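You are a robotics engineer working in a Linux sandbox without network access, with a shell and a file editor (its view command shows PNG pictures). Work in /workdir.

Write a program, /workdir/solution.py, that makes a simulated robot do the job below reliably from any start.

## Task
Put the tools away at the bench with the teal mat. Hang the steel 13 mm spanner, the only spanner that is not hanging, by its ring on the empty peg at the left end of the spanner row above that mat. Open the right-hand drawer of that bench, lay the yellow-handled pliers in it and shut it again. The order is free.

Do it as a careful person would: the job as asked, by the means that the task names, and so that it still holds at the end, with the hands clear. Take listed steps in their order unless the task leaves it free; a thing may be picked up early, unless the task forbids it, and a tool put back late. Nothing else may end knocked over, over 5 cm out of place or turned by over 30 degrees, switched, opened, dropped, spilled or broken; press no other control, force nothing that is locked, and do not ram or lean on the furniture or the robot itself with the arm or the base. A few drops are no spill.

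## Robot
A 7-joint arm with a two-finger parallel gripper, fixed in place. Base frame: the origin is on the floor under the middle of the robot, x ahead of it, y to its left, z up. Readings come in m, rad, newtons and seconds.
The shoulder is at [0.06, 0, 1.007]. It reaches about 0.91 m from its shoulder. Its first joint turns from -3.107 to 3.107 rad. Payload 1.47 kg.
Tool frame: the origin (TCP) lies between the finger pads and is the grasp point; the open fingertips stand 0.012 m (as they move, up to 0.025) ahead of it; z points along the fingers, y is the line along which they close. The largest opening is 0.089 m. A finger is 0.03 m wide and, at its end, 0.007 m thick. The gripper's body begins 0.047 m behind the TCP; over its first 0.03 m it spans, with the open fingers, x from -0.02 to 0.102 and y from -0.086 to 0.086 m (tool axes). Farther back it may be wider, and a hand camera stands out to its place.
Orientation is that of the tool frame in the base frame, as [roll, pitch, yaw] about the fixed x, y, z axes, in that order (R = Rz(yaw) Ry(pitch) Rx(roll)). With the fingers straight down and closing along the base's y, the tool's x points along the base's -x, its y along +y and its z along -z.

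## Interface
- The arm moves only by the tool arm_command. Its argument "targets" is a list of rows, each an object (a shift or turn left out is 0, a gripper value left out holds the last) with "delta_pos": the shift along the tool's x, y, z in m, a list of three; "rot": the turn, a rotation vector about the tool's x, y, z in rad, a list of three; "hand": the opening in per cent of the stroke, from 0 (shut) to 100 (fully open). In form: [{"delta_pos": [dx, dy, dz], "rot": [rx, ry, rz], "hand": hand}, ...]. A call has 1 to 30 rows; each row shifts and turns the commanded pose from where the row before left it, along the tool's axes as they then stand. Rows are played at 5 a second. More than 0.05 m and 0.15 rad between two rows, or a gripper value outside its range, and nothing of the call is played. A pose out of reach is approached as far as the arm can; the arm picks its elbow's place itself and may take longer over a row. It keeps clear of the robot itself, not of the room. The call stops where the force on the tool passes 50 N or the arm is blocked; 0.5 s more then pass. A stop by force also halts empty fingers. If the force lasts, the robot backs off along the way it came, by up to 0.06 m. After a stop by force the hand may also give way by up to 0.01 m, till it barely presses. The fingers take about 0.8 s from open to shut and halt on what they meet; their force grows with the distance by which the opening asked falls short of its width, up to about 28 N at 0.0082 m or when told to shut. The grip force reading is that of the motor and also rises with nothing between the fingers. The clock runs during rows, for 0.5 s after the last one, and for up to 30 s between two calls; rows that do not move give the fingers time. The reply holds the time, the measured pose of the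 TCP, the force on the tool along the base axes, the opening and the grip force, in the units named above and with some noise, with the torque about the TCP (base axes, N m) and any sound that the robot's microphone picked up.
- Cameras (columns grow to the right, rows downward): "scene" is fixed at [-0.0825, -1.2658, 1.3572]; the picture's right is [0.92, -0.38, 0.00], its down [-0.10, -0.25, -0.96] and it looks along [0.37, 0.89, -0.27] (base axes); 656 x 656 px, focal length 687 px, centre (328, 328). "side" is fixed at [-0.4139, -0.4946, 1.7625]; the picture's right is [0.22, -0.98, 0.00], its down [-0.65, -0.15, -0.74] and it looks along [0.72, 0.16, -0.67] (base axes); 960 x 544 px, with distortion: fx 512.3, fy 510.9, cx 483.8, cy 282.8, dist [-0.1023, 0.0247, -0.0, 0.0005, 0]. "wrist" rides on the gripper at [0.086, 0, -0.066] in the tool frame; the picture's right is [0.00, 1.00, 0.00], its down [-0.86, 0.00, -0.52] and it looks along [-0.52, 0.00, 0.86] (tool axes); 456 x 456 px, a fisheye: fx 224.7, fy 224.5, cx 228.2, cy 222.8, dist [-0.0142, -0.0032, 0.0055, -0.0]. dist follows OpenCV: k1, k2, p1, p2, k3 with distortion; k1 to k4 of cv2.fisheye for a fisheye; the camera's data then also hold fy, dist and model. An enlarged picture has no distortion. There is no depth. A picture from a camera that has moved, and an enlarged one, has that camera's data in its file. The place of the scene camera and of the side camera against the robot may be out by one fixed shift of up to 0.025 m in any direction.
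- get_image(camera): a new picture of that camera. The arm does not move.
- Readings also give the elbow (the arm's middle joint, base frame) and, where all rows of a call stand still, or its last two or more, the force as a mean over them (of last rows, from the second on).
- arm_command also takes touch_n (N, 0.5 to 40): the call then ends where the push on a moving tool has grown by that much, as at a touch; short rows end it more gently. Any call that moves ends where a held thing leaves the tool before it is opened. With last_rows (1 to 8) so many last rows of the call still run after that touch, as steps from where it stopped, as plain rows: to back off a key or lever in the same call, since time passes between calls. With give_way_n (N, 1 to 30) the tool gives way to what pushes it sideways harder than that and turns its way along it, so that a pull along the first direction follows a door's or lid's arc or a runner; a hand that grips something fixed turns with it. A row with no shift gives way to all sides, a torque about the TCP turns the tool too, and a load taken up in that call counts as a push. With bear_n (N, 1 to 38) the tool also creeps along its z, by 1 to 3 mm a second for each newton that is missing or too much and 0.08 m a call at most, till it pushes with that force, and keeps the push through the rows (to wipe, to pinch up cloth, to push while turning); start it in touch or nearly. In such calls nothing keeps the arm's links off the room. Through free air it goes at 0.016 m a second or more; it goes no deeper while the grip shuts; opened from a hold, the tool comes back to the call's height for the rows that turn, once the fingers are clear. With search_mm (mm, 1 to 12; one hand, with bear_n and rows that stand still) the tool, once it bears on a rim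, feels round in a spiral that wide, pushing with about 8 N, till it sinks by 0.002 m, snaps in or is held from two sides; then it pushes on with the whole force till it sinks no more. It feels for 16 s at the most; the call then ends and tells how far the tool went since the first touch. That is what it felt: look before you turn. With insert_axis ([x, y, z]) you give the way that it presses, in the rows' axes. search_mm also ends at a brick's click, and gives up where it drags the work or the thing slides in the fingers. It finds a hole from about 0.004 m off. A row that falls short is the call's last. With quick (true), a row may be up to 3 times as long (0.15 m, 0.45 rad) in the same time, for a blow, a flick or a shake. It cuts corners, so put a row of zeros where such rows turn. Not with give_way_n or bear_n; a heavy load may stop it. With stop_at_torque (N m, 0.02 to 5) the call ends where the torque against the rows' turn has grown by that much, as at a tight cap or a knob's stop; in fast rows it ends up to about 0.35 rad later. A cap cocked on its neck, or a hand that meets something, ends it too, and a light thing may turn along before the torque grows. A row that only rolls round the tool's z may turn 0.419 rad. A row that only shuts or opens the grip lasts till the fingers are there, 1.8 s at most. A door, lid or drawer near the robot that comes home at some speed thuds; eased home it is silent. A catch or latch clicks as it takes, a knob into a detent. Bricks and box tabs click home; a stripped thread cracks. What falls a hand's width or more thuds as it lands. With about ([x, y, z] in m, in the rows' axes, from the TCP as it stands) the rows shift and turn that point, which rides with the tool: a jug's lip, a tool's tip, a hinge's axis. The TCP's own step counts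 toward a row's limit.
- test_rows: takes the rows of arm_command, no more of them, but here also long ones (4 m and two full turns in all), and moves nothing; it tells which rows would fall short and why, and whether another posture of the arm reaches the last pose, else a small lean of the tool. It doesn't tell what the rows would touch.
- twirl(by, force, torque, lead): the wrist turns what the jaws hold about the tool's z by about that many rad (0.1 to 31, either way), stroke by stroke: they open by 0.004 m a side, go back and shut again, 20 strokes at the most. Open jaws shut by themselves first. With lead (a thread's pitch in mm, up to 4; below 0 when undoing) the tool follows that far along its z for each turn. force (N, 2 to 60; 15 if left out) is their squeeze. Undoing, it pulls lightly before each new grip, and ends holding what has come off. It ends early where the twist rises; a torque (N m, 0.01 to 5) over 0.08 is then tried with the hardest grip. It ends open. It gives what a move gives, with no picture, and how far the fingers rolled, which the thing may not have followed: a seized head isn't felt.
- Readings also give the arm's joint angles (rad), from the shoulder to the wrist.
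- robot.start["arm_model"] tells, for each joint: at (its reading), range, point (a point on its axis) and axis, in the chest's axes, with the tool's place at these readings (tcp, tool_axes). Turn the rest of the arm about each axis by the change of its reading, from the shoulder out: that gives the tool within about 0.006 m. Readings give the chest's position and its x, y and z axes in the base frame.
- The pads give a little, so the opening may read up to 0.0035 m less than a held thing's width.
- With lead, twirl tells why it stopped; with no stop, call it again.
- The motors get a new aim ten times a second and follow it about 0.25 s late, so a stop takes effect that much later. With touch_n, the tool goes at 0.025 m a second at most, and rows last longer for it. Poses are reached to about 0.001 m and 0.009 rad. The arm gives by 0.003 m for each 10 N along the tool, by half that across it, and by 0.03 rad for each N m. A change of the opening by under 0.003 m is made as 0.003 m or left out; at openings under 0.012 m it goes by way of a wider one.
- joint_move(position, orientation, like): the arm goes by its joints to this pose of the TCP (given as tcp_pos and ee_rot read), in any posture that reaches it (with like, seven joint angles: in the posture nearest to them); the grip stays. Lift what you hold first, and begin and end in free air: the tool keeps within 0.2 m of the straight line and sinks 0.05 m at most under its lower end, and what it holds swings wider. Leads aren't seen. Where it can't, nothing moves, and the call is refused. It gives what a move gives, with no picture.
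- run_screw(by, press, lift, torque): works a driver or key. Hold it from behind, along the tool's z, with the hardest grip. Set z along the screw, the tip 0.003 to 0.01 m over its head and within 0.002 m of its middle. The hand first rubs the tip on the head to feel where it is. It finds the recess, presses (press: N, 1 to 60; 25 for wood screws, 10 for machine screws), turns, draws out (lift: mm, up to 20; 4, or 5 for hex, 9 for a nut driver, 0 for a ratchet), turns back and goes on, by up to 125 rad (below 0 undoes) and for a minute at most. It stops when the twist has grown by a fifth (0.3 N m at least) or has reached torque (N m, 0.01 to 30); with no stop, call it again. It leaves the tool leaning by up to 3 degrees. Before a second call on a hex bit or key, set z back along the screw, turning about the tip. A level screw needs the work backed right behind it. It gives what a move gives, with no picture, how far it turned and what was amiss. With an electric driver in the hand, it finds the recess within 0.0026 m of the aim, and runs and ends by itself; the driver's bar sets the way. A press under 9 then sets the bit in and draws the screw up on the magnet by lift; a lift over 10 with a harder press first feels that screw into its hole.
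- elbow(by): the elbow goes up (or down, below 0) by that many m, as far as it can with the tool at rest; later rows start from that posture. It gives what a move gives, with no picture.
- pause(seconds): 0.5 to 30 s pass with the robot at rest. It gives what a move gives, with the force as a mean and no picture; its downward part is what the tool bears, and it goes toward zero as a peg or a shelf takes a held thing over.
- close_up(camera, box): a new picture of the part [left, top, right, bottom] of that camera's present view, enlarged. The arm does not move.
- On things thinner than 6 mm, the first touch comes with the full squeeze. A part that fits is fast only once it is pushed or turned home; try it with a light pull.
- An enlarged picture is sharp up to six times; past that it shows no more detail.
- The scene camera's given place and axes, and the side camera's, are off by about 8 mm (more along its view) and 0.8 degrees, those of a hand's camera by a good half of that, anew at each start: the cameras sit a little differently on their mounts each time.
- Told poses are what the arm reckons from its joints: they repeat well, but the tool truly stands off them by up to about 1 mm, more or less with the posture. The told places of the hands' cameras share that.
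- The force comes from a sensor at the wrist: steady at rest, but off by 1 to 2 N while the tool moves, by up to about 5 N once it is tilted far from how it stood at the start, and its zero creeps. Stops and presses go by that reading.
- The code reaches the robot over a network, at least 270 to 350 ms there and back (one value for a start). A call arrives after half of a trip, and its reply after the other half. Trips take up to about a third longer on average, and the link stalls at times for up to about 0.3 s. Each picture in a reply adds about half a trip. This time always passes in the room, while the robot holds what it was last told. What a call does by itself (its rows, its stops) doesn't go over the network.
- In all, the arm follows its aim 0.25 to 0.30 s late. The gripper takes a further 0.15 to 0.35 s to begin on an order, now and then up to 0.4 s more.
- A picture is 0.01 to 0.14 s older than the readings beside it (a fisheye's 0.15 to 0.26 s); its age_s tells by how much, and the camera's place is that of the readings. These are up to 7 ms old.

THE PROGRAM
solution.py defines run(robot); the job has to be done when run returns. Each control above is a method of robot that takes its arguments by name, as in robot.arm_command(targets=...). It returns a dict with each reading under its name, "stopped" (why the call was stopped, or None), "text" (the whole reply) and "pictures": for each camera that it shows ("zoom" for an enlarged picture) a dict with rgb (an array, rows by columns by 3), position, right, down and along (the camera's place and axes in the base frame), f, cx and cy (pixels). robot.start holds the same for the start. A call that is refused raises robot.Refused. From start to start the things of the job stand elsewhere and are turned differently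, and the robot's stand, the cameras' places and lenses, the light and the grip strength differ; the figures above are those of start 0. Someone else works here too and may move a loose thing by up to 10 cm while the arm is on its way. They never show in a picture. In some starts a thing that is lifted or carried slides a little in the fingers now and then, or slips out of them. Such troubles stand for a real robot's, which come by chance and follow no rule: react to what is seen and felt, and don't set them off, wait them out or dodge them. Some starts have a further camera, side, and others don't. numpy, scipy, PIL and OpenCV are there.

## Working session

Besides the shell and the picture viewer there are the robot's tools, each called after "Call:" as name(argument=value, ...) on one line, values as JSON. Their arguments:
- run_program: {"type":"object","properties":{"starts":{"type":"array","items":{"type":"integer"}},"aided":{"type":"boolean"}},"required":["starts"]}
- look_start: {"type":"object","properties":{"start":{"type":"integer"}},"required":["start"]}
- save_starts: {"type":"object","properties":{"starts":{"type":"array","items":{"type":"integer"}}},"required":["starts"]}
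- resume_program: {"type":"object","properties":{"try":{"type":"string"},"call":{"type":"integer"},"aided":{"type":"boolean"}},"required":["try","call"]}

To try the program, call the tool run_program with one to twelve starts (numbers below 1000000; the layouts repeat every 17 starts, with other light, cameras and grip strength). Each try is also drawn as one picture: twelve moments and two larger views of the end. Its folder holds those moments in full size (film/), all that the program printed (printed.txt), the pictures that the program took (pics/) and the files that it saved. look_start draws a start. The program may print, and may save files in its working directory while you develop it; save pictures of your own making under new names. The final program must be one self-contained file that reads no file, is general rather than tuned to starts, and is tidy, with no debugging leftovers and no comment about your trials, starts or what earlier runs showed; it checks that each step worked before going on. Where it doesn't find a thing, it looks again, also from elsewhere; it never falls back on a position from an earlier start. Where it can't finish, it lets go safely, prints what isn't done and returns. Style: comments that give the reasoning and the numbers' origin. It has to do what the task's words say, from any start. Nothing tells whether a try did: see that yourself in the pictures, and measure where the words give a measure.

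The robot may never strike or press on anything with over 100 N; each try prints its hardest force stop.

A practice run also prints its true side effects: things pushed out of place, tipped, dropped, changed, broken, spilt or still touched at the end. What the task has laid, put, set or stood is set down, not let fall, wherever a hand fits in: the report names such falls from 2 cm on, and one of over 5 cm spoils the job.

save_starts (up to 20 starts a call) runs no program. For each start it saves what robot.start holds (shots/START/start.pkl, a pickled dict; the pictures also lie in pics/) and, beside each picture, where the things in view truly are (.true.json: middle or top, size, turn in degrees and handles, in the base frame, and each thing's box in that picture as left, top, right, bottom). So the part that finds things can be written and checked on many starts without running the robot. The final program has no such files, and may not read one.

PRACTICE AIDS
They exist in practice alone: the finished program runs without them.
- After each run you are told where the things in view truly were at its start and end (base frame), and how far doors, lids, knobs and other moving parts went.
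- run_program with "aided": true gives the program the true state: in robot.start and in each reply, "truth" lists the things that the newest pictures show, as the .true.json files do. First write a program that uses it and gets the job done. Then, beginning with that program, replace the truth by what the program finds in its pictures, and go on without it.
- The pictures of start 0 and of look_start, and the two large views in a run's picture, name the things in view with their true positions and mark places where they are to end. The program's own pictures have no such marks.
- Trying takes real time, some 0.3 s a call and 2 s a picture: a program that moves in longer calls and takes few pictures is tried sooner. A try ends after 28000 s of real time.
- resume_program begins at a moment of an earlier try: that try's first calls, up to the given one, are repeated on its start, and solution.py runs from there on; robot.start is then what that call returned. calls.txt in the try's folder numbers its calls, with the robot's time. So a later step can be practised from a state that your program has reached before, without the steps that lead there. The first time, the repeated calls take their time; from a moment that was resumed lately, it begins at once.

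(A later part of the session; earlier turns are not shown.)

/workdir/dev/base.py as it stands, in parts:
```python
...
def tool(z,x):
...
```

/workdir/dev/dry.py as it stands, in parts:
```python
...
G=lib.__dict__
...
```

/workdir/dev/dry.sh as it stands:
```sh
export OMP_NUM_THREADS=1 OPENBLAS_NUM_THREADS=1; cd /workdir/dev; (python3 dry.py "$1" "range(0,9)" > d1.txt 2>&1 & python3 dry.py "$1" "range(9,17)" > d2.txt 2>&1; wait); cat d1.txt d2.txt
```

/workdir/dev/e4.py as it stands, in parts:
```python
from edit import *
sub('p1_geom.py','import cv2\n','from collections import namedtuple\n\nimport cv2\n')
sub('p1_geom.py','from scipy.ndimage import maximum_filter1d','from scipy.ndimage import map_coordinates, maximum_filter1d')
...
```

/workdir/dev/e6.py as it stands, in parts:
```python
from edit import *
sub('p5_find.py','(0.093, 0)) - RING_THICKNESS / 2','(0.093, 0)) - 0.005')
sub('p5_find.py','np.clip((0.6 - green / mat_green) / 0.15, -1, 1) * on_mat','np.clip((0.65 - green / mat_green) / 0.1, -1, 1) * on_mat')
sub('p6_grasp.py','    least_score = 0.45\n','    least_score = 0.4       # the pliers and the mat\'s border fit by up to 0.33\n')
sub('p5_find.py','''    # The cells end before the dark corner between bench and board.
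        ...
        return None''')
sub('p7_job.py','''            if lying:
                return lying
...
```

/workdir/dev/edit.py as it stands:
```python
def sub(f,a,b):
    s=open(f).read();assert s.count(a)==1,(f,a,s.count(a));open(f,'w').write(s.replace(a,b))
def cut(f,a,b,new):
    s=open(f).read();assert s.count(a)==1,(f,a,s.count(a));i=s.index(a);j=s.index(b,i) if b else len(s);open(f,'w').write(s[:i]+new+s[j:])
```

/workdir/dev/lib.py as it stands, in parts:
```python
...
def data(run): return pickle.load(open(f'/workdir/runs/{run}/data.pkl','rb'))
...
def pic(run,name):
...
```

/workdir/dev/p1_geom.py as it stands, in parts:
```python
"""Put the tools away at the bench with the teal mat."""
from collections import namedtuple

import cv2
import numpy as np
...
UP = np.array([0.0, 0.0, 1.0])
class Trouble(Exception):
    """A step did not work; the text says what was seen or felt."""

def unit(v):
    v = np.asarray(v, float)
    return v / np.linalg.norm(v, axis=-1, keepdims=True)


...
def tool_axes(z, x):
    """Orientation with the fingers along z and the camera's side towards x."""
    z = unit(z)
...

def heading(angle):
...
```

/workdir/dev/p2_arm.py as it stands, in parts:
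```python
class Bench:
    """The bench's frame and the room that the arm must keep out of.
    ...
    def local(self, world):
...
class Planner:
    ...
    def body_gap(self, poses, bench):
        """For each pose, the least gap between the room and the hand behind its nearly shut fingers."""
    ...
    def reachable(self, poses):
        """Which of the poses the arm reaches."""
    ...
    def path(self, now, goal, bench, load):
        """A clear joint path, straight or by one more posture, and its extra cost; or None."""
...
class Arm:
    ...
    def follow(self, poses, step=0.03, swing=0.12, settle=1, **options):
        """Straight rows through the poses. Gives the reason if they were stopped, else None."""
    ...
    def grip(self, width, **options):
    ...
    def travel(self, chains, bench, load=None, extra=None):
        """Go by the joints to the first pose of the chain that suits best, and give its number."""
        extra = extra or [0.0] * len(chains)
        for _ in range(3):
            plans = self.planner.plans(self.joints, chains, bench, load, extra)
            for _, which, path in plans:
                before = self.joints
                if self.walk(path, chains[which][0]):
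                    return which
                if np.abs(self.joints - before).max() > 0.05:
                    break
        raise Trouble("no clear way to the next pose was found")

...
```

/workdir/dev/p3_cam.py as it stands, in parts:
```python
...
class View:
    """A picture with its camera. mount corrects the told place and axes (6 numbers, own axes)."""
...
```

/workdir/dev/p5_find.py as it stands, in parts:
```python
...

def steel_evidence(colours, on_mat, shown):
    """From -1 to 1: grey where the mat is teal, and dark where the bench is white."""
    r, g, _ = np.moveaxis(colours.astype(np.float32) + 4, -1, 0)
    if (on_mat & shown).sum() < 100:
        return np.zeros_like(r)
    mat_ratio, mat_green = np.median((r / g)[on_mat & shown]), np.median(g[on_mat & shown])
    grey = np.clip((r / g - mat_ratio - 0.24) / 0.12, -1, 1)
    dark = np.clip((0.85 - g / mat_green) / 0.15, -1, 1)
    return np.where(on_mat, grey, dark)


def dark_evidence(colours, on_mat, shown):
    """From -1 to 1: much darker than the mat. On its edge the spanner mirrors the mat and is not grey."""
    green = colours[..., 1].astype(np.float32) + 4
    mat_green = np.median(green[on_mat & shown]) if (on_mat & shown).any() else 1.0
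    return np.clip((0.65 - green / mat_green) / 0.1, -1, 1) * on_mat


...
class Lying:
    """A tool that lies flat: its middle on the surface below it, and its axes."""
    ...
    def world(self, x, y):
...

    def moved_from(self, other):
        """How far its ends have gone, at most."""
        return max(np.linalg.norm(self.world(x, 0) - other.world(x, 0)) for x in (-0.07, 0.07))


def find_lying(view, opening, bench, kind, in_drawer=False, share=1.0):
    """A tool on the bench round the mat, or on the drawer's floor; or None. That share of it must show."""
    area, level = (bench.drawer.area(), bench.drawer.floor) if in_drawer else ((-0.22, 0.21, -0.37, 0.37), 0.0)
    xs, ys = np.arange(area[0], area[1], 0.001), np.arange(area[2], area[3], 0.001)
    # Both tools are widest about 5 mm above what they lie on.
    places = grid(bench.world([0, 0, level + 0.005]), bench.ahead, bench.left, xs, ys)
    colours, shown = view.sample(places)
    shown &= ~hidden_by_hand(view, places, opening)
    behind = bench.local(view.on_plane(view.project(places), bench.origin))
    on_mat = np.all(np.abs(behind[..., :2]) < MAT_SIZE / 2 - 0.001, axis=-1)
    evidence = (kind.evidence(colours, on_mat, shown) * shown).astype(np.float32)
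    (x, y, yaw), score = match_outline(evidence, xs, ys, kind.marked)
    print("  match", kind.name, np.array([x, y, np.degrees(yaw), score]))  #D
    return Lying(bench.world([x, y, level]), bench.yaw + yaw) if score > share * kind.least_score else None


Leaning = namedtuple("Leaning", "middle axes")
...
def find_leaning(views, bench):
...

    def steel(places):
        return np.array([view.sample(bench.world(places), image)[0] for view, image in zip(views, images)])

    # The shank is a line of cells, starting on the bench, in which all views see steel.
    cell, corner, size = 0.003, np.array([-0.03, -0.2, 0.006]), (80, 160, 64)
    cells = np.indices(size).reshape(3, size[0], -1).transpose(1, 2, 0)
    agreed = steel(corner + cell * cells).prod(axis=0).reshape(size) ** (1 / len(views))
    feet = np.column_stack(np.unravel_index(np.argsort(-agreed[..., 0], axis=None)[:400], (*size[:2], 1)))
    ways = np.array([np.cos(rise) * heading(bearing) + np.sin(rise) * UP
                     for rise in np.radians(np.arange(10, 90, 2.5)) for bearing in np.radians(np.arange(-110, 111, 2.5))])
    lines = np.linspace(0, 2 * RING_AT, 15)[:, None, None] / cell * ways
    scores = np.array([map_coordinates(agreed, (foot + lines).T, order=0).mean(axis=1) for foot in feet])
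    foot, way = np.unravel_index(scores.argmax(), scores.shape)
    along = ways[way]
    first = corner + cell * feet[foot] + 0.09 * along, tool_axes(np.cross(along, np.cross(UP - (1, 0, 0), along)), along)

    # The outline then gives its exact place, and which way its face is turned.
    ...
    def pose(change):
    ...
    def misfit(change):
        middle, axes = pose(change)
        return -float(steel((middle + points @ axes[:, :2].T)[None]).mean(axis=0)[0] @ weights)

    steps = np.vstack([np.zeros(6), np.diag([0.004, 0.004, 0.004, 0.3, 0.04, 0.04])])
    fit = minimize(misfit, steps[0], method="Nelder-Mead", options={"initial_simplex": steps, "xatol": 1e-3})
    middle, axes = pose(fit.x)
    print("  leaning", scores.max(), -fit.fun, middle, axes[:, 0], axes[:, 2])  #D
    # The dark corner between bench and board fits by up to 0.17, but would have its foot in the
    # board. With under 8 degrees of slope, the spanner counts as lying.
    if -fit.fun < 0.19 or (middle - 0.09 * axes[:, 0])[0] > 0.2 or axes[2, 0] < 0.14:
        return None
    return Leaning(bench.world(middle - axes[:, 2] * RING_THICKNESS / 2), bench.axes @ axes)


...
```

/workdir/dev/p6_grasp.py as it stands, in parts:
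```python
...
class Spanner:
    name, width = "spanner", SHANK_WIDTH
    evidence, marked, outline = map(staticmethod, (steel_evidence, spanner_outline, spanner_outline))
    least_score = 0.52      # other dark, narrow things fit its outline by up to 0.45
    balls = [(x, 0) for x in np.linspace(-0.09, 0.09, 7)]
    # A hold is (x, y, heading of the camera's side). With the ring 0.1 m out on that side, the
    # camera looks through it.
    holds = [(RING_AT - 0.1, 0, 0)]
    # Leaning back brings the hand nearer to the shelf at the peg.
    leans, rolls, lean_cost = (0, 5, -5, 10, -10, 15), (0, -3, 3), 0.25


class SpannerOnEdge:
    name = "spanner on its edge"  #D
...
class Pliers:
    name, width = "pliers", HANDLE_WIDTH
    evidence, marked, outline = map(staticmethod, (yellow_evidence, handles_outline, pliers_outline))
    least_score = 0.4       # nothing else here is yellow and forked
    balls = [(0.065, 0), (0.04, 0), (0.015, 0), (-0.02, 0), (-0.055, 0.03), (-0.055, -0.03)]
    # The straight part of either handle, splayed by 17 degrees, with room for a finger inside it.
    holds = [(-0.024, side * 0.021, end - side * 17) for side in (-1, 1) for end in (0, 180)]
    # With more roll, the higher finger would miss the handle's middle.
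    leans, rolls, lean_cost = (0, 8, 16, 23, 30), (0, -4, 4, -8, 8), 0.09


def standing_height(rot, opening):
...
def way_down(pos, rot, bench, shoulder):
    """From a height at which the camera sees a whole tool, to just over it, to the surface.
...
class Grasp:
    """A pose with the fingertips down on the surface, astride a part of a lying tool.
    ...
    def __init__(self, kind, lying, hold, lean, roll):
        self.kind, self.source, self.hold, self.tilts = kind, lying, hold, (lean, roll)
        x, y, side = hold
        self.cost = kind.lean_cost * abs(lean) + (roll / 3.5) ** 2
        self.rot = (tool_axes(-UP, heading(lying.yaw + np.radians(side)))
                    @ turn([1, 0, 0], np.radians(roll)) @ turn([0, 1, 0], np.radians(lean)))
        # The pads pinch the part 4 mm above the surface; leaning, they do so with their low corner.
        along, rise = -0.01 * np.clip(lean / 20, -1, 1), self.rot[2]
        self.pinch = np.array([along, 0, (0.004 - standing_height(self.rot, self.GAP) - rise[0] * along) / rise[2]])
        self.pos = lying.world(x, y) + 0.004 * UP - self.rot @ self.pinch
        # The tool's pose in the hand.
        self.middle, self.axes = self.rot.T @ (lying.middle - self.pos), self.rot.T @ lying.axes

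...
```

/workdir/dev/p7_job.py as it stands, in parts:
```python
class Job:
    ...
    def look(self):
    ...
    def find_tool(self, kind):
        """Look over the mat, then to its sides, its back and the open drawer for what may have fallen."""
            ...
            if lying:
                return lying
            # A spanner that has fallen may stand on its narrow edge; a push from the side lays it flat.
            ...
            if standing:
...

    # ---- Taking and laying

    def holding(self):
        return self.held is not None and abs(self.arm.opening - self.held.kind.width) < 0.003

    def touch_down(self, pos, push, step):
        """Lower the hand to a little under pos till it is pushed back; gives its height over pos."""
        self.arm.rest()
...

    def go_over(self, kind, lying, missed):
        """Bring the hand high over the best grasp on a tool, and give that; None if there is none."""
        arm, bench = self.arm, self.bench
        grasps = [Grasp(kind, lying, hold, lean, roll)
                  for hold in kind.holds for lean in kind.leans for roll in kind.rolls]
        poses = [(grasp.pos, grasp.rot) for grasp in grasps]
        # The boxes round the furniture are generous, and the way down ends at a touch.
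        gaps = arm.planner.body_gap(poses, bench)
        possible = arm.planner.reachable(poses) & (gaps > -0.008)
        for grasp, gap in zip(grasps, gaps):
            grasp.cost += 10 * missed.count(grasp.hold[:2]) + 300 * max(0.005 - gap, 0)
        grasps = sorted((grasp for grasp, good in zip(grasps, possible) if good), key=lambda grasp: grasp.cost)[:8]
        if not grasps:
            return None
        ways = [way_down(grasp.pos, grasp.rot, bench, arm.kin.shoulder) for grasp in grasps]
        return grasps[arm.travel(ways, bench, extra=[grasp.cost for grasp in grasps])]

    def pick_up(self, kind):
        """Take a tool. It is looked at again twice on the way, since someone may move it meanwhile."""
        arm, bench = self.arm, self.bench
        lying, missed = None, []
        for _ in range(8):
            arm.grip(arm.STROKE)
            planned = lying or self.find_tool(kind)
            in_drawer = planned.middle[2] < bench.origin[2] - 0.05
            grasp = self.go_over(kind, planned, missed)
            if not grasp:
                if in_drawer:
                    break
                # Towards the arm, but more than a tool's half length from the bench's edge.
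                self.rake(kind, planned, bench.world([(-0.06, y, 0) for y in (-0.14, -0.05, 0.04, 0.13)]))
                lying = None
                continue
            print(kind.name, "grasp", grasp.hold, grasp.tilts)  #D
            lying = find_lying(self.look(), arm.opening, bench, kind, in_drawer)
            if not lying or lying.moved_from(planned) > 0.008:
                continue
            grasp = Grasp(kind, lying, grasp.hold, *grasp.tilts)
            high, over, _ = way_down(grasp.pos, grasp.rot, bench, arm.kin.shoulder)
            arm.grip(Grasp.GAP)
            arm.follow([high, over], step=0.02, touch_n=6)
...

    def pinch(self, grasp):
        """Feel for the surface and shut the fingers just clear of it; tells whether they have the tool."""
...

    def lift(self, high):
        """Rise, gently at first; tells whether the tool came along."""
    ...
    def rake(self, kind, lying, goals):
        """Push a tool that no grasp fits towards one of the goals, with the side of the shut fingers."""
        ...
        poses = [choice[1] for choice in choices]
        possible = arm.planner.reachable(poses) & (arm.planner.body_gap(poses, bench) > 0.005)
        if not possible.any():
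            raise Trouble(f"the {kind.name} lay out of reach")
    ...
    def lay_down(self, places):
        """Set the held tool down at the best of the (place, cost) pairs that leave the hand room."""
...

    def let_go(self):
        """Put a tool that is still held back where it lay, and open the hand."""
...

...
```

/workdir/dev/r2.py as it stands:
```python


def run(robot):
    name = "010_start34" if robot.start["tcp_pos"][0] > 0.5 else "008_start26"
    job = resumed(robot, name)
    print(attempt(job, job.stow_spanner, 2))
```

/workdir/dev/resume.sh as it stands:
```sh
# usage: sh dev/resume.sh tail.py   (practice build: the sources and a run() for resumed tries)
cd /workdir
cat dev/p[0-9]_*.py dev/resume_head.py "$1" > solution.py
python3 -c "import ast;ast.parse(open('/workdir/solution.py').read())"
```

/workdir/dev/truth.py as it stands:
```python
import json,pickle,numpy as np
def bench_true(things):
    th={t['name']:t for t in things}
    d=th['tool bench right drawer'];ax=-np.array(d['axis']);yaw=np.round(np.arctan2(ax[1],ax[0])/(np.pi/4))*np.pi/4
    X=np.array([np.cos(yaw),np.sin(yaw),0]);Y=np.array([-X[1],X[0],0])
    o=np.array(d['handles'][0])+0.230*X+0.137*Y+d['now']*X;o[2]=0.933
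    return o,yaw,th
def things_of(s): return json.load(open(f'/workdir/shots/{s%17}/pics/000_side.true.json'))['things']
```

```bash
cd /workdir/dev && cat > t26.py <<'E'
from lib import *
import io,contextlib
def steel2(colours, on_mat, shown):
    r, g, b = np.moveaxis(colours.astype(np.float32) + 4, -1, 0)
    if (on_mat & shown).sum() < 100:
        return np.zeros_like(r)
    mat_ratio, mat_green = np.median((r / g)[on_mat & shown]), np.median(g[on_mat & shown])
    grey = np.clip((r / g - mat_ratio - 0.2) / 0.12, -1, 1)
    dark = np.clip((0.7 - g / mat_green) / 0.15, -1, 1)
    return np.minimum(np.where(on_mat, grey, dark), np.clip((b / r - 0.6) / 0.1, -1, 1))
class K(Spanner): evidence=staticmethod(steel2)
def one(v,op,B,k):
    s=io.StringIO()
    with contextlib.redirect_stdout(s): find_lying(v,op,B,k)
    return np.array(s.getvalue().split('[')[1].strip(' ]\n').split(),float)
for run in sys.argv[1:]:
    d=data(run);B=Bench(*d['bench'][:2]);fs=sorted(glob.glob(f'/workdir/runs/{run}/pics/*.png'))
    z=[k for k,f in enumerate(fs) if 'zoom' in f][2];out=[]
    for f in fs[z:]:
        if 'wrist' not in f: continue
        v=View(pic(run,os.path.basename(f)[:-4]),d['bench'][2])
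        if v.axes[2,2]>-0.6: continue
        op=0.024 if B.local(v.position)[2]<0.13 else 0.089
        a,b=one(v,op,B,Spanner),one(v,op,B,K)
        out.append('%.2f>%.2f(%.1f)'%(a[3],b[3],1000*np.hypot(*(a-b)[:2])))
        if len(out)>=6: break
    print(run,*out)
E
export OMP_NUM_THREADS=1; (python3 t26.py 009_start{22,23,24,26,28,30,31} > d1.txt 2>&1 & python3 t26.py 010_start{29,32,33,34,35,36} > d2.txt 2>&1; wait); cat d1.txt d2.txt
```

```text
009_start22 0.81>0.80(0.1) 0.81>0.80(0.1) 0.75>0.75(0.1) 0.31>0.20(0.4) 0.30>0.26(0.5)
009_start23 0.77>0.78(0.0) 0.76>0.79(0.0) 0.73>0.76(0.1) 0.68>0.69(0.0) 0.77>0.80(0.0) 0.75>0.77(0.0)
009_start24 0.63>0.63(0.3) 0.81>0.82(0.3) 0.77>0.77(0.1) 0.81>0.81(0.1) 0.74>0.74(0.0) 0.80>0.80(0.1)
009_start26 0.71>0.73(0.3) 0.81>0.80(0.6) 0.71>0.68(0.0) 0.25>0.15(105.6) 0.24>0.22(27.8)
009_start28 0.82>0.80(0.1) 0.83>0.81(0.0) 0.80>0.78(0.1) 0.28>0.18(0.1) 0.24>0.24(1.7)
009_start30 0.78>0.77(0.1) 0.81>0.82(0.0) 0.76>0.75(0.1) 0.23>0.16(112.1) 0.31>0.24(1.8)
009_start31 0.79>0.78(0.3) 0.81>0.81(0.4) 0.77>0.77(0.2) 0.26>0.16(3.2) 0.23>0.21(38.4)
010_start29 0.81>0.81(0.0) 0.80>0.79(0.2) 0.73>0.73(0.0) 0.26>0.17(63.0) 0.20>0.22(0.2)
010_start32 0.75>0.75(0.1) 0.78>0.79(0.1) 0.79>0.78(0.1) 0.28>0.17(49.4) 0.32>0.22(1.4)
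010_start33 0.72>0.73(0.2) 0.79>0.80(0.2) 0.73>0.74(0.1) 0.26>0.15(0.7) 0.33>0.25(8.8)
010_start34 0.79>0.78(0.1) 0.82>0.81(0.1) 0.74>0.73(0.0) 0.27>0.17(0.4) 0.40>0.37(368.7) 0.36>0.36(205.5)
010_start35 0.78>0.79(0.1) 0.78>0.80(0.1) 0.77>0.77(0.0) 0.78>0.79(0.1) 0.80>0.81(0.0) 0.77>0.76(0.1)
010_start36 0.81>0.80(0.0) 0.82>0.80(0.0) 0.78>0.75(0.1) 0.80>0.79(0.0) 0.82>0.80(0.0) 0.79>0.76(0.1)
```

```bash
cd /workdir/dev && cat > e7.py <<'E'
from edit import *
cut('p5_find.py','def steel_evidence','def dark_evidence','''def steel_evidence(colours, on_mat, shown):
    """From -1 to 1: grey where the mat is teal, dark where the bench is white, and never yellow or red."""
    r, g, b = np.moveaxis(colours.astype(np.float32) + 4, -1, 0)
    if (on_mat & shown).sum() < 100:
        return np.zeros_like(r)
    mat_ratio, mat_green = np.median((r / g)[on_mat & shown]), np.median(g[on_mat & shown])
    grey, dark = (r / g - mat_ratio - 0.2) / 0.12, (0.7 - g / mat_green) / 0.15
    return np.clip(np.minimum(np.where(on_mat, grey, dark), (b / r - 0.6) / 0.1), -1, 1)


''')
sub('p5_find.py','''def find_lying(view, opening, bench, kind, in_drawer=False, share=1.0):
    """A tool on the bench round the mat, or on the drawer's floor; or None. That share of it must show."""''','''def find_lying(view, opening, bench, kind, in_drawer=False, expected=None):
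    """A tool on the bench round the mat, or on the drawer's floor; or None.

    Where it is expected, half of the usual score will do, since the hand hides much from near by.
    """''')
sub('p5_find.py','''    return Lying(bench.world([x, y, level]), bench.yaw + yaw) if score > share * kind.least_score else None''','''    lying = Lying(bench.world([x, y, level]), bench.yaw + yaw)
    least = kind.least_score / (2 if expected and lying.same_place(expected) else 1)
    # What fits at the very border of the area is the dark edge of something else.
    return lying if score > least and abs(y) < 0.33 else None''')
cut('p5_find.py','    def moved_from(self, other):','def find_lying','''    def same_place(self, other):
        """Whether both ends agree to 8 mm; looks at a tool that lies still agree to about 3 mm."""
        return all(np.linalg.norm(self.world(x, 0) - other.world(x, 0)) < 0.008 for x in (-0.07, 0.07))


''')
sub('p5_find.py','''    feet = np.column_stack(np.unravel_index(np.argsort(-agreed[..., 0], axis=None)[:400], (*size[:2], 1)))
''','''    # The last 15 mm hold the dark corner between bench and board, and no foot.
    feet = np.column_stack(np.unravel_index(np.argsort(-agreed[:-5, :, 0], axis=None)[:400], (*size[:2], 1)))
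''')
sub('p5_find.py','''    # The dark corner between bench and board fits by up to 0.17, but would have its foot in the
    # board. With under 8 degrees of slope, the spanner counts as lying.
    if -fit.fun < 0.19 or (middle - 0.09 * axes[:, 0])[0] > 0.2 or axes[2, 0] < 0.14:''','''    # A true fit scores about 0.27 and has its foot before the board. Under 8 degrees, it counts as lying.
    if -fit.fun < 0.19 or (middle - 0.09 * axes[:, 0])[0] > 0.2 or axes[2, 0] < 0.14:''')
sub('p6_grasp.py','least_score = 0.52      # other dark, narrow things fit its outline by up to 0.45','least_score = 0.46      # other dark, narrow things fit its outline by up to 0.38')
sub('p6_grasp.py','''    leans, rolls, lean_cost = (0, 5, -5, 10, -10, 15), (0, -3, 3), 0.25
''','''    leans, rolls, lean_cost = (0, 5, -5, 10, -10, 15), (0, -3, 3), 0.25
    # Holds and leans that are only good for fetching it nearer.
    far_holds, far_leans = [(0, 0, 0), (0, 0, 180)], (0, 15, 25, 35, 45)
''')
sub('p6_grasp.py','''    leans, rolls, lean_cost = (0, 8, 16, 23, 30), (0, -4, 4, -8, 8), 0.09
''','''    leans, rolls, lean_cost = (0, 8, 16, 23, 30), (0, -4, 4, -8, 8), 0.09
    far_holds, far_leans = holds, (38, 45)
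''')
sub('p6_grasp.py','''        x, y, side = hold
''','''        self.makeshift = hold not in kind.holds or lean not in kind.leans
        x, y, side = hold
''')
cut('p7_job.py','    def go_over(self','    def pinch(self','''    def go_over(self, kind, lying, missed):
        """Bring the hand high over the best grasp on a tool, and give that; None if there is none."""
        arm, bench = self.arm, self.bench
        for holds, leans in ((kind.holds, kind.leans), (kind.far_holds, kind.far_leans)):
            grasps = [Grasp(kind, lying, hold, lean, roll) for hold in holds for lean in leans for roll in kind.rolls]
            poses = [(grasp.pos, grasp.rot) for grasp in grasps]
            gaps = arm.planner.body_gap(poses, bench)
            for grasp, gap in zip(grasps, gaps):
                grasp.cost += 10 * missed.count(grasp.hold[:2]) + 300 * max(0.005 - gap, 0)
            # The boxes round the furniture are generous, and the way down ends at a touch.
            possible = np.flatnonzero(arm.planner.reachable(poses) & (gaps > -0.008))
            grasps = sorted((grasps[k] for k in possible), key=lambda grasp: grasp.cost)[:8]
            if grasps:
                ways = [way_down(grasp.pos, grasp.rot, bench, arm.kin.shoulder) for grasp in grasps]
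                return grasps[arm.travel(ways, bench, extra=[grasp.cost for grasp in grasps])]
        return None

    def pick_up(self, kind):
        """Take a tool. It is looked at again twice on the way, since someone may move it meanwhile."""
        arm, bench = self.arm, self.bench
        lying, missed = None, []
        for _ in range(8):
            arm.grip(arm.STROKE)
            planned = lying or self.find_tool(kind)
            in_drawer = planned.middle[2] < bench.origin[2] - 0.05
            grasp = self.go_over(kind, planned, missed)
            if not grasp:
                if in_drawer:
                    break
                # Pushed along its length, a tool only swings aside.
                goals = bench.world([(self.NEAR_SIDE, y, 0) for y in (-0.14, -0.05, 0.04, 0.13)])
                self.rake(kind, planned, goals[np.abs(unit(goals - planned.middle) @ planned.axes[:, 0]) < 0.75])
                lying = None
                continue
            print(kind.name, "grasp", grasp.hold, grasp.tilts)  #D
            lying = find_lying(self.look(), arm.opening, bench, kind, in_drawer, planned)
            if not lying or not lying.same_place(planned):
                continue
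            grasp = Grasp(kind, lying, grasp.hold, *grasp.tilts)
            high, over, _ = way_down(grasp.pos, grasp.rot, bench, arm.kin.shoulder)
            arm.grip(Grasp.GAP)
            arm.follow([high, over], step=0.02, touch_n=6)
            lying = find_lying(self.look(), arm.opening, bench, kind, in_drawer, grasp.source)
            if lying and lying.same_place(grasp.source):
                lying = None
                if not self.pinch(grasp):
                    missed.append(grasp.hold[:2])
                elif self.lift(high):
                    if not grasp.makeshift or in_drawer:
                        return
                    self.lay_nearer()
                    continue
                self.held = None
            arm.grip(Grasp.GAP)
            arm.follow([(arm.aim[0] + 0.012 * UP, arm.aim[1]), high])
        raise Trouble(f"the {kind.name} could not be picked up")

''')
sub('p7_job.py','''    # ---- Taking and laying

''','''    # ---- Taking and laying

    # How near to the arm a tool is fetched: more than its half length from the bench's edge.
    NEAR_SIDE = -0.06

''')
sub('p7_job.py','''    def let_go(self):''','''    def lay_nearer(self):
        """Set the held tool down a hand's width nearer to the arm, where a better grasp fits."""
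        bench, source = self.bench, self.held.source
        x, y, _ = bench.local(source.middle + 0.11 * unit((self.arm.kin.shoulder - source.middle) * (1, 1, 0)))
        self.lay_down([(Lying(bench.world([max(x, self.NEAR_SIDE), y, 0]), source.yaw), 0)])

    def let_go(self):''')
sub('p7_job.py','''        possible = arm.planner.reachable(poses) & (arm.planner.body_gap(poses, bench) > 0.005)
        if not possible.any():''','''        possible = poses and arm.planner.reachable(poses) & (arm.planner.body_gap(poses, bench) > 0.005)
        if not np.any(possible):''')
E
python3 e7.py; cat dry.py
```

```text
# kinematic dry run with perfect vision: planner feasibility and clearances
import warnings;warnings.simplefilter('ignore')
import lib,sys,builtins
from lib import *
G=lib.__dict__
dd=data('007_start22');o_,yaw_,m_=dd['bench'];B0=Bench(o_,yaw_);p_,h_,pl_=dd['drawer'];B0.drawer=Drawer(h_);B0.drawer.pulled=pl_
ROOM=[(B0.local(p.middle),p.yaw-B0.yaw,c) for p,c in free_places(View(p_,m_),0.089,B0)]
class Refused(Exception): pass
class Fake:
    Refused=Refused
    def __init__(s,start):
        s.start=start;s.kin=Kinematics(start);s.q=np.array(start['joint angles']);s.op=0.089;s.pos,s.rot=s.fk();s.worst=[];s.travel=0;s.job=None;s.hi=0
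    def fk(s):
        t,r=s.kin.forward(s.q[None])[:2];return t[0],r[0]
    def reply(s,stopped=None):
        t,r=s.fk();return {'tcp_pos':t,'ee_rot':Rotation.from_matrix(r).as_euler('xyz'),'joint angles':s.q.copy(),'ft_force':[0,0,0],'opening':s.op,'stopped':stopped}
    def note(s,kind):
        j=s.job
        if j.bench is None: return
        pl=j.arm.planner;fr=sys._getframe(2);names=[]
        while fr: 
            if fr.f_code.co_name in Job.__dict__: names.append(fr.f_code.co_name)
            fr=fr.f_back
        g=min(pl.clearance(s.q[None],j.bench,hand=False)[0],1 if (kind,names[0])==('row','slide_drawer') else pl.body_gap([s.fk()],j.bench)[0])
        s.worst.append((g,np.minimum(s.q-s.kin.low,s.kin.high-s.q).min(),kind,names[0]))
        if j.held and j.held.kind is Pliers: s.hi=max(s.hi,s.fk()[0][2]-0.933)
    def arm_command(s,targets,**o):
        assert len(targets)<=30
        for row in targets:
            d=np.array(row.get('delta_pos',[0,0,0]));w=np.array(row.get('rot',[0,0,0.]));assert np.linalg.norm(d)<=0.05 and np.linalg.norm(w)<=0.15
            s.pos=s.pos+s.rot@d;s.rot=s.rot@Rotation.from_rotvec(w).as_matrix();s.q=s.kin.solve(s.q[None],s.pos,s.rot,3)[0][0];s.note('row')
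            if 'hand' in row: s.op=max(row['hand']*0.00089,0.011)
        if o.get('touch_n')==2.5: return s.reply('touch')
        return s.reply()
    def joint_move(s,position,orientation,like):
        R=Rotation.from_euler('xyz',orientation).as_matrix();q=s.kin.solve(np.array(like)[None],np.array(position),R,5)[0][0];q0=s.q
        s.travel+=np.abs(q-q0).max()
        for k in range(1,9): s.q=q0+(q-q0)*k/8;s.note('jm')
        s.pos,s.rot=np.array(position),R;return s.reply()
    def pause(s,seconds): return s.reply()
def one(s,seed,verbose=False):
    rnd=np.random.default_rng(seed*100+s)
    st=pickle.load(open(f'/workdir/shots/{s}/start.pkl','rb'))
    try: things=things_of(s)
    except Exception as e: things=json.load(open(f'/workdir/shots/{s}/pics/000_scene.true.json'))['things']
    o,yaw,th=bench_true(things);B=Bench(o,yaw);r=Fake(st);job=r.job=Job(r);L={};ev=[]
    for K in(Spanner,Pliers):
        c=np.array(th[K.name]['centre']);c[2]=0.933;y=np.radians(th[K.name]['yaw'])
        if seed: c=c+heading(rnd.uniform(0,7))*rnd.uniform(0.04,0.1);y=y+rnd.uniform(-.3,.3) if seed%2 else rnd.uniform(0,7)
        L[K]=Lying(c,y)
    G['rough_bench']=lambda *a:B;G['fit_bench']=lambda *a:(B,np.zeros(6))
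    class V: picture=None
    job.look=lambda:V;job.close_up=lambda *a:V
    G['next_peg']=G['peg_tip']=lambda *a:B.world([0.161,0.056,0.384])
    G['hanging_rings']=lambda *a:[B.world([0.19,0.056,0.37])] if job.hung else []
    job.hung=False
    G['find_lying']=lambda v,op,b,K,in_drawer=False,share=1:L[K]
    def hr(view,pinch,ring,side): job.hung=True;return ring,unit(np.cross(ring-pinch,side))
    G['held_ring']=hr
    G['find_handle']=lambda v,b,xs:np.array([-0.231,-0.137,-0.121])-((b.drawer.pulled if b.drawer else 0),0,0)
    G['free_places']=lambda *a:[(Lying(B.world(p),y+B.yaw),c) for p,y,c in ROOM]
    def td(pos,push,step): job.arm.move(pos,step=0.01);return 0.0
    job.touch_down=td
    rk=job.rake
    def rake(K,l):
        ev.append('rake %s %.2f'%(K.name,np.linalg.norm((l.middle-r.kin.shoulder)[:2])));rk(K,l);L[K]=Lying(l.middle+0.06*unit(B.world([-0.06,0.04,0])-l.middle),l.yaw)
    job.rake=rake
    def pr(*a):
        if verbose: builtins.print(*a)
        if len(a)>1 and str(a[1])=='grasp': ev.append(str(a[3]))
        if a[0]=='joined': ev.append('j%d'%a[1])
        if ':' in str(a[0]): ev.append(a[0])
    G['print']=pr;t=time.time()
    G['tip_through_ring']=lambda v,b,t:t
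    for step in(job.survey,job.stow_pliers,job.shut_drawer,job.stow_spanner): attempt(job,step,2)
    w=min(r.worst);m=min(r.worst,key=lambda x:x[1])
    builtins.print('%2d/%d gap %.3f %s %s lim %.2f %s travel %.0f hi %.2f t %.0f'%(s,seed,w[0],w[2],w[3],m[1],m[3],r.travel,r.hi,time.time()-t),*ev,flush=True)
    return job
if __name__=='__main__':
    print(len(ROOM))
    for seed in eval(sys.argv[1]):
        for s in eval(sys.argv[2]): one(s,seed,len(sys.argv)>3)
```

```bash
cd /workdir/dev && python3 - <<'E'
from edit import *
sub('dry.py',"in_drawer=False,share=1:L[K]","in_drawer=False,expected=None:L[K]")
sub('dry.py',"""    def rake(K,l):
        ev.append('rake %s %.2f'%(K.name,np.linalg.norm((l.middle-r.kin.shoulder)[:2])));rk(K,l);""","""    ln=job.lay_down
    def lay(places):
        K=job.held.kind;ln(places)
        if len(places)<5: L[K]=places[0][0];ev.append('laid')
    job.lay_down=lay
    def rake(K,l,goals):
        ev.append('rake %s %.2f'%(K.name,np.linalg.norm((l.middle-r.kin.shoulder)[:2])));rk(K,l,goals);""")
sub('dry.py',"""    G['rough_bench']=""","""    ev=[];lean=None
    if 10<=seed<20:
        while 1:
            c=np.array([rnd.uniform(0.03,0.17),rnd.uniform(-0.02,0.12),0]);y=rnd.uniform(0,6.28) if seed%2 else rnd.uniform(-.4,.4)
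            if c[0]+0.1*abs(np.cos(y))<0.205: break
        L[Spanner]=Lying(B.world(c),B.yaw+y);ev.append('[%.2f %.2f %d]'%(c[0],c[1],np.degrees(y)))
    if seed>=20:
        rise,bear=np.radians(rnd.uniform(20,80)),rnd.uniform(-1,1);a=np.cos(rise)*heading(bear)+np.sin(rise)*UP
        top=np.array([0.19,rnd.uniform(0,0.1),0.19*a[2]]);ax=tool_axes(np.cross(a,np.cross(UP-(1,0,0),a)),a)
        lean=Leaning(B.world(top-0.095*a),B.axes@ax);job.tip=B.world([0.161,0.056,0.384]);ev.append('[%d %d]'%(np.degrees(rise),np.degrees(bear)))
    G['find_leaning']=lambda *a:lean
    G['rough_bench']=""")
sub('dry.py',"""    for step in(job.survey,job.stow_pliers,job.shut_drawer,job.stow_spanner): attempt""","""    for step in(job.survey,job.stow_pliers,job.shut_drawer,job.stow_spanner) if seed<10 else (job.survey,job.stow_spanner): attempt""")
sub('dry.py',"""        if a[0]=='joined'""","""        if a[0]=='leaning gripped': ev.append(str(a[1:3]))
        if a[0]=='joined'""")
E
time sh dry.sh "[10,11,13,20,21]" | cut -c1-260
```

```text
695
 0/10 gap 0.009 row pinch lim 0.41 look_at travel 9 hi 0.00 t 3 [0.07 0.09 2] (15, 0) j0
 1/10 gap 0.010 row thread lim 0.41 look_at travel 14 hi 0.00 t 2 [0.06 -0.00 22] (5, -3) j0
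 2/10 gap 0.015 row thread lim 0.62 look_at travel 15 hi 0.00 t 2 [0.06 -0.00 15] (10, -3) j0
 3/10 gap 0.005 row pinch lim 0.40 look_at travel 15 hi 0.00 t 3 [0.08 0.06 21] (15, 0) j0
 4/10 gap 0.007 row thread lim 0.10 look_at travel 10 hi 0.00 t 3 [0.05 0.06 -10] (0, 0) j0
 5/10 gap 0.016 row thread lim 0.41 look_at travel 15 hi 0.00 t 2 [0.05 0.05 9] (15, -3) j0
 6/10 gap -0.007 row pinch lim 0.49 hang travel 14 hi 0.00 t 2 [0.09 0.03 8] (15, 0) j0
 7/10 gap 0.007 row thread lim 0.46 look_at travel 15 hi 0.00 t 3 [0.09 0.01 -6] (35, 0) laid (0, 0) j0
 8/10 gap 0.000 row pinch lim 0.20 look_at travel 13 hi 0.00 t 3 [0.09 -0.02 -10] (25, 0) laid (0, 0) j0
 0/11 gap 0.016 row thread lim 0.41 look_at travel 10 hi 0.00 t 2 [0.07 0.02 48] (15, -3) j0
 1/11 gap 0.007 row thread lim 0.41 look_at travel 19 hi 0.00 t 3 [0.10 0.07 238] rake spanner 0.72 (0, 0) j0
 2/11 gap 0.010 row rake lim 0.62 look_at travel 17 hi 0.00 t 3 [0.11 -0.01 38] rake spanner 0.79 (15, -3) j0
 3/11 gap 0.010 row thread lim 0.14 hang travel 17 hi 0.00 t 3 [0.04 0.09 288] (5, 3) j0
 4/11 gap 0.007 row thread lim 0.10 look_at travel 10 hi 0.00 t 2 [0.04 0.11 61] (0, 0) j0
 5/11 gap 0.007 row thread lim 0.41 look_at travel 23 hi 0.00 t 4 [0.10 -0.00 100] rake spanner 0.82 (35, 0) laid (0, 0) j0
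 6/11 gap 0.006 row rake lim 0.58 hang travel 17 hi 0.00 t 3 [0.15 0.03 295] rake spanner 0.78 (10, 0) j0
 7/11 gap 0.007 row thread lim 0.40 lift travel 22 hi 0.00 t 3 [0.10 0.10 158] (35, 0) laid (0, 0) j0
 8/11 gap 0.003 row thread lim 0.20 look_at travel 15 hi 0.00 t 2 [0.03 0.08 193] (-5, 3) j0
 0/13 gap 0.026 jm look_at lim 0.41 look_at travel 18 hi 0.00 t 2 [0.09 0.05 73] stow spanner: no clear way to the next pose was found stow spanner: no clear way to the next pose was found
 1/13 gap -0.000 row thread lim 0.41 look_at travel 17 hi 0.00 t 3 [0.15 0.09 107] rake spanner 0.76 (-10, -3) j0
 2/13 gap 0.015 row thread lim 0.62 look_at travel 15 hi 0.00 t 2 [0.05 0.00 21] (10, -3) j0
 3/13 gap 0.007 row thread lim 0.32 hang travel 23 hi 0.00 t 4 [0.08 0.04 121] (25, 3) laid (0, 0) j0
 4/13 gap -0.008 row pinch lim 0.10 look_at travel 13 hi 0.00 t 3 [0.13 0.11 311] (35, 3) laid (0, 0) j0
 5/13 gap 0.007 row thread lim 0.41 look_at travel 16 hi 0.00 t 3 [0.06 0.09 46] (35, -3) laid (0, 0) j0
 6/13 gap 0.000 row thread lim 0.46 lift travel 19 hi 0.00 t 2 [0.09 0.11 191] (-10, 0) j0
 7/13 gap 0.010 row thread lim 0.46 look_at travel 16 hi 0.00 t 2 [0.04 0.02 284] (5, 3) j0
 8/13 gap 0.006 row thread lim 0.20 look_at travel 13 hi 0.00 t 2 [0.04 0.11 279] (0, 3) j0
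 0/20 gap 0.007 row thread lim 0.41 look_at travel 20 hi 0.00 t 4 [77 -10] ((-0.04, 0, 0), (0, 0)) laid (0, 0) j0
 1/20 gap 0.007 row thread lim 0.41 look_at travel 24 hi 0.00 t 4 [79 32] ((-0.04, 0, 0), (0, 0)) laid (0, 0) j0
 2/20 gap 0.007 row thread lim 0.40 look_at travel 25 hi 0.00 t 4 [39 -37] ((-0.04, 0, 0), (0, 0)) laid (0, 0) j0
 3/20 gap 0.007 row thread lim 0.33 hang travel 26 hi 0.00 t 4 [32 -29] ((-0.04, 0, 0), (0, 0)) laid (0, 0) j0
 4/20 gap 0.007 row thread lim 0.10 look_at travel 18 hi 0.00 t 4 [54 5] ((-0.04, 0, 0), (0, 0)) laid (0, 0) j0
 5/20 gap 0.007 row thread lim 0.39 lay_flat travel 27 hi 0.00 t 4 [50 20] ((-0.04, 0, 0), (0, 0)) laid (0, 0) j0
 6/20 gap 0.007 row thread lim 0.35 lay_flat travel 21 hi 0.00 t 4 [24 -10] ((-0.04, 0, 0), (0, 0)) laid (0, 0) j0
 7/20 gap 0.007 row thread lim 0.40 lay_flat travel 25 hi 0.00 t 4 [63 -45] ((-0.04, 0, 0), (0, 0)) laid (0, 0) j0
 8/20 gap 0.007 row thread lim 0.20 look_at travel 21 hi 0.00 t 4 [57 50] ((-0.04, 0, 0), (0, 0)) laid (0, 0) j0
 0/21 gap 0.007 row thread lim 0.41 look_at travel 18 hi 0.00 t 4 [38 -54] ((-0.04, 0, 0), (0, 0)) laid (0, 0) j0
 1/21 gap 0.007 row thread lim 0.41 look_at travel 22 hi 0.00 t 4 [28 1] ((-0.04, 0, 0), (0, 0)) laid (0, 0) j0
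 2/21 gap 0.007 row thread lim 0.40 look_at travel 26 hi 0.00 t 4 [29 27] ((-0.04, 0, 0), (0, 0)) laid (0, 0) j0
 3/21 gap 0.007 row thread lim 0.29 hang travel 24 hi 0.00 t 4 [37 -53] ((-0.04, 0, 0), (0, 0)) laid (0, 0) j0
 4/21 gap 0.007 row thread lim 0.10 look_at travel 16 hi 0.00 t 4 [38 0] ((-0.04, 0, 0), (0, 0)) laid (0, 0) j0
 5/21 gap 0.007 row thread lim 0.39 lay_flat travel 27 hi 0.00 t 4 [33 22] ((-0.04, 0, 0), (0, 0)) laid (0, 0) j0
 6/21 gap 0.007 row thread lim 0.68 look_at travel 22 hi 0.00 t 4 [42 37] ((-0.04, 0, 0), (0, 0)) laid (0, 0) j0
 7/21 gap 0.007 row thread lim 0.40 lay_flat travel 25 hi 0.00 t 4 [38 -35] ((-0.04, 0, 0), (0, 0)) laid (0, 0) j0
 8/21 gap 0.007 row thread lim 0.20 look_at travel 18 hi 0.00 t 4 [34 -38] ((-0.04, 0, 0), (0, 0)) laid (0, 0) j0
695
 9/10 gap 0.006 row pinch lim 0.45 look_at travel 18 hi 0.00 t 3 [0.11 0.05 -21] (35, 3) laid (0, 0) j0
10/10 gap -0.006 row pinch lim 0.45 lift travel 12 hi 0.00 t 2 [0.09 0.06 -19] (15, 0) j0
11/10 gap -0.003 row pinch lim 0.45 hang travel 14 hi 0.00 t 2 [0.09 0.12 22] (15, -3) j0
12/10 gap 0.004 row pinch lim 0.27 hang travel 18 hi 0.00 t 4 [0.11 -0.00 22] (35, -3) laid (0, 0) j0
13/10 gap 0.007 row pinch lim 0.10 look_at travel 11 hi 0.00 t 3 [0.10 0.06 12] (35, 0) laid (0, 0) j0
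14/10 gap 0.002 row pinch lim 0.47 hang travel 9 hi 0.00 t 2 [0.08 0.05 4] (15, 0) j0
15/10 gap 0.000 row pinch lim 0.40 hang travel 14 hi 0.00 t 2 [0.08 0.08 -8] (15, 0) j0
16/10 gap 0.007 row thread lim 0.69 look_at travel 13 hi 0.00 t 3 [0.09 0.11 12] (35, 0) laid (0, 0) j0
 9/11 gap 0.007 row thread lim 0.45 look_at travel 21 hi 0.00 t 4 [0.15 0.09 287] rake spanner 0.83 (45, 3) laid (0, 0) j0
10/11 gap 0.007 row thread lim 0.45 find_peg travel 18 hi 0.00 t 4 [0.05 0.08 231] (25, -3) laid (0, 0) j0
11/11 gap 0.003 row thread lim 0.25 lift travel 22 hi 0.00 t 3 [0.11 -0.01 146] (35, 0) laid (-5, 0) j0
12/11 gap 0.010 row thread lim 0.14 hang travel 16 hi 0.00 t 3 [0.06 0.08 29] (5, -3) j0
13/11 gap 0.005 row rake lim 0.10 look_at travel 14 hi 0.00 t 4 [0.13 0.01 286] rake spanner 0.70 (0, 0) j0
14/11 gap 0.000 row thread lim 0.43 lift travel 12 hi 0.00 t 2 [0.06 0.03 136] (-10, 0) j0
15/11 gap 0.006 row rake lim 0.44 look_at travel 21 hi 0.00 t 5 [0.14 0.00 261] rake spanner 0.81 rake spanner 0.75 (0, 3) j0
16/11 gap -0.007 row pinch lim 0.69 look_at travel 17 hi 0.00 t 3 [0.13 0.10 310] (35, 3) laid (0, 0) j0
 9/13 gap 0.003 row thread lim 0.45 look_at travel 24 hi 0.00 t 4 [0.16 -0.01 111] rake spanner 0.86 (45, 0) laid (-5, 0) j0
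10/13 gap 0.007 row thread lim 0.44 lift travel 18 hi 0.00 t 3 [0.05 -0.00 214] (35, 0) laid (0, 0) j0
11/13 gap 0.007 row thread lim 0.55 look_at travel 21 hi 0.00 t 3 [0.08 0.03 97] (35, 3) laid (0, 0) j0
12/13 gap 0.007 row thread lim 0.32 hang travel 16 hi 0.00 t 3 [0.03 0.06 350] (0, 0) j0
13/13 gap 0.005 row pinch lim 0.10 look_at travel 11 hi 0.00 t 3 [0.07 0.03 46] (0, 0) j0
14/13 gap 0.006 row pinch lim 0.60 look_at travel 14 hi 0.00 t 3 [0.14 0.11 257] rake spanner 0.74 (0, 3) j0
15/13 gap 0.026 jm look_at lim 0.41 look_at travel 23 hi 0.00 t 3 [0.16 0.01 273] rake spanner 0.82 stow spanner: the spanner lay out of reach rake spanner 0.82 stow spanner: the spanner lay out of reach
16/13 gap 0.026 jm look_at lim 0.50 look_at travel 21 hi 0.00 t 3 [0.17 0.01 74] rake spanner 0.75 stow spanner: the spanner lay out of reach rake spanner 0.75 stow spanner: the spanner lay out of reach
 9/20 gap 0.007 row thread lim 0.45 look_at travel 27 hi 0.00 t 4 [60 -23] ((-0.04, 0, 0), (0, 0)) laid (0, 0) j0
10/20 gap 0.007 row thread lim 0.36 lay_flat travel 25 hi 0.00 t 4 [65 42] ((-0.04, 0, 0), (0, 0)) laid (0, 0) j0
11/20 gap 0.007 row thread lim 0.55 look_at travel 24 hi 0.00 t 4 [61 45] ((-0.04, 0, 0), (0, 0)) laid (0, 0) j0
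12/20 gap 0.007 row thread lim 0.33 hang travel 26 hi 0.00 t 4 [43 -7] ((-0.04, 0, 0), (0, 0)) laid (0, 0) j0
13/20 gap 0.007 row thread lim 0.10 look_at travel 20 hi 0.00 t 4 [52 52] ((-0.04, 0, 0), (0, 0)) laid (0, 0) j0
14/20 gap 0.007 row thread lim 0.47 look_at travel 19 hi 0.00 t 4 [59 30] ((-0.04, 0, 0), (0, 0)) laid (0, 0) j0
15/20 gap 0.007 row thread lim 0.41 look_at travel 27 hi 0.00 t 4 [58 41] ((-0.04, 0, 0), (0, 0)) laid (0, 0) j0
16/20 gap 0.007 row thread lim 0.32 lay_flat travel 22 hi 0.00 t 4 [74 0] ((-0.025, 0, 0), (0, 0)) laid (0, 0) j0
 9/21 gap 0.007 row thread lim 0.45 look_at travel 28 hi 0.00 t 4 [25 38] ((-0.04, 0, 0), (0, 0)) laid (0, 0) j0
10/21 gap 0.007 row thread lim 0.36 lay_flat travel 23 hi 0.00 t 4 [66 -37] ((-0.04, 0, 0), (0, 0)) laid (0, 0) j0
11/21 gap 0.007 row thread lim 0.55 look_at travel 22 hi 0.00 t 4 [68 -13] ((-0.04, 0, 0), (0, 0)) laid (0, 0) j0
12/21 gap 0.007 row thread lim 0.33 hang travel 26 hi 0.00 t 4 [47 12] ((-0.04, 0, 0), (0, 0)) laid (0, 0) j0
13/21 gap 0.007 row thread lim 0.10 look_at travel 19 hi 0.00 t 4 [30 -40] ((-0.04, 0, 0), (0, 0)) laid (0, 0) j0
14/21 gap 0.007 row thread lim 0.47 look_at travel 20 hi 0.00 t 4 [71 -39] ((-0.04, 0, 0), (0, 0)) laid (0, 0) j0
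15/21 gap 0.007 row thread lim 0.41 look_at travel 25 hi 0.00 t 4 [22 8] ((-0.04, 0, 0), (0, 0)) laid (0, 0) j0
16/21 gap 0.007 row thread lim 0.47 find_peg travel 23 hi 0.00 t 4 [47 35] ((-0.04, 0, 0), (0, 0)) laid (0, 0) j0
real	2m24.855s
user	4m38.084s
sys	0m2.817s
```

```bash
cd /workdir/dev && python3 - <<'E'
from edit import *
sub('p1_geom.py','''def unit(v):''','''class NoWay(Trouble):
    """The arm has no clear way to a pose."""


def unit(v):''')
sub('p2_arm.py','raise Trouble("no clear way','raise NoWay("no clear way')
sub('p7_job.py','''            if grasps:
                ways = [way_down(grasp.pos, grasp.rot, bench, arm.kin.shoulder) for grasp in grasps]
                return grasps[arm.travel(ways, bench, extra=[grasp.cost for grasp in grasps])]
''','''            ways = [way_down(grasp.pos, grasp.rot, bench, arm.kin.shoulder) for grasp in grasps]
            with suppress(NoWay):
                return grasps[arm.travel(ways, bench, extra=[grasp.cost for grasp in grasps])]
''')
sub('p1_geom.py','from collections import namedtuple\n','from collections import namedtuple\nfrom contextlib import suppress\n')
sub('r2.py','job.stow_spanner, 2)','job.stow_spanner, 3)')
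E
python3 dry.py "[13]" "[0]"; cd ..; sh dev/resume.sh dev/r2.py
```

```text
695
 0/13 gap 0.007 row thread lim 0.41 look_at travel 11 hi 0.00 t 4 [0.09 0.05 73] rake spanner 0.71 (0, 0) j0
```

Call:
resume_program(try="014_start26", call=82)

```text
start 26: the program ran to its end; ended at 311 s after 101 calls; force stops 0; side effects: none; picture: runs/016_start26/film.png
truly, at the start (base frame, m): spanner middle [0.177, 0.555, 0.937], turned -176.0 degrees; first spanner peg top [0.254, 0.848, 1.31], turned 0.0 degrees; tool bench right drawer middle [0.43, 0.586, 0.803], slid to 0.0 (shut 0.0, open 0.306); pliers middle [0.366, 0.663, 0.938], turned 159.0 degrees
truly, at the end (base frame, m): spanner middle [0.253, 0.852, 1.219], turned -73.0 degrees; first spanner peg top [0.254, 0.848, 1.31], turned 0.0 degrees; tool bench right drawer middle [0.43, 0.586, 0.803], slid to 0.0 (shut 0.0, open 0.306); pliers middle [0.366, 0.663, 0.938], turned 159.0 degrees; spanner middle [0.301, 0.85, 1.223], turned 88.0 degrees; spanner middle [0.355, 0.85, 1.227], turned -180.0 degrees; screwdriver middle [0.18, 0.848, 1.099], turned -159.0 degrees; spanner middle [0.405, 0.851, 1.231], turned -75.0 degrees; long-nose pliers middle [0.355, 0.852, 1.062], turned 0.0 degrees; craft mat middle [0.31, 0.662, 0.931], turned 0.0 degrees; tape measure middle [0.257, 0.848, 1.028], turned 2.0 degrees; screwdriver middle [0.141, 0.848, 1.118], turned -161.0 degrees; spanner middle [0.453, 0.851, 1.239], turned -99.0 degrees; screwdriver middle [0.105, 0.848, 1.105], turned -57.0 degrees; spanner middle [0.506, 0.851, 1.243], turned -4.0 degrees; hex key set middle [0.517, 0.848, 1.059], turned 0.0 degrees
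truly, parts that move: tool bench right drawer slides from 0 (shut) to 306 (open) mm: 0 at the start, 0 to 0 on the way, 0 at the end; tool bench left drawer slides from 0 (shut) to 306 (open) mm: 0 at the start, 0 to 0 on the way, 0 at the end
keys ['stopped', 'text', 'time_s', 'tcp_pos', 'ee_rot', 'ft_force', 'torque', 'opening', 'finger_force', 'joint angles', 'elbow', 'chest position', 'chest axes', 'taken', 'pictures', 'arm_model']
  leaning 0.70500344 0.1646891087293625 [ 0.2042 -0.1172  0.0018] [-0.1867 -0.98    0.0683] [-0.8109  0.193   0.5524]
tip [0.1606 0.0574 0.3824] [0.161 0.057 0.383]
  match spanner [  0.1172   0.0211 316.3328   0.5604]
spanner grasp (0, 0, 0) (35, 3)
  match spanner [  0.1191   0.0206 316.2854   0.7085]
  match spanner [  0.1205   0.0201 316.405    0.3416]
touched -0.0011697484996263663
gripped 0.0122
lifted 0.0122 0.10496722583772045 [ 0.79  1.26 -1.06] [ 0.744  0.726  0.986  1.306 -1.105  1.023  1.093]
laid [0.0083 0.0547 0.03  ] -0.0016697484996263112 [1.  1.  0.6] 0.0122
  match spanner [  0.0126   0.0523 316.3825   0.7913]
spanner grasp (-0.015, 0, 0) (0, 3)
  match spanner [  0.0129   0.0531 316.6288   0.8166]
  match spanner [  0.0128   0.0535 316.6354   0.739 ]
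touched -0.0008928956997598103
gripped 0.0122
lifted 0.0122 0.11366722583772038 [-0.02 -0.17 -0.57] [ 0.908  0.801  0.833  0.824 -0.524  1.655  0.677]
joined 0
  ring (0.81418055, 1.0000000000000002) 0.35640831621392166 0.07625657776270356
ring moved [-0.0011 -0.0008  0.0001] [-0.0009 -0.      1.    ]
  ring (0.7655711, 1.0000000000000002) 0.40333212749517255 0.0652886294097712
ring moved [-0.0001 -0.0001 -0.0001] [0.0003 0.     1.    ]
  glint 0.31029662 [ 0.     -0.0001  0.0007]
threaded 4 [ 2.9  3.5 -1.3]
lowered 0.006599999999999939
None
```

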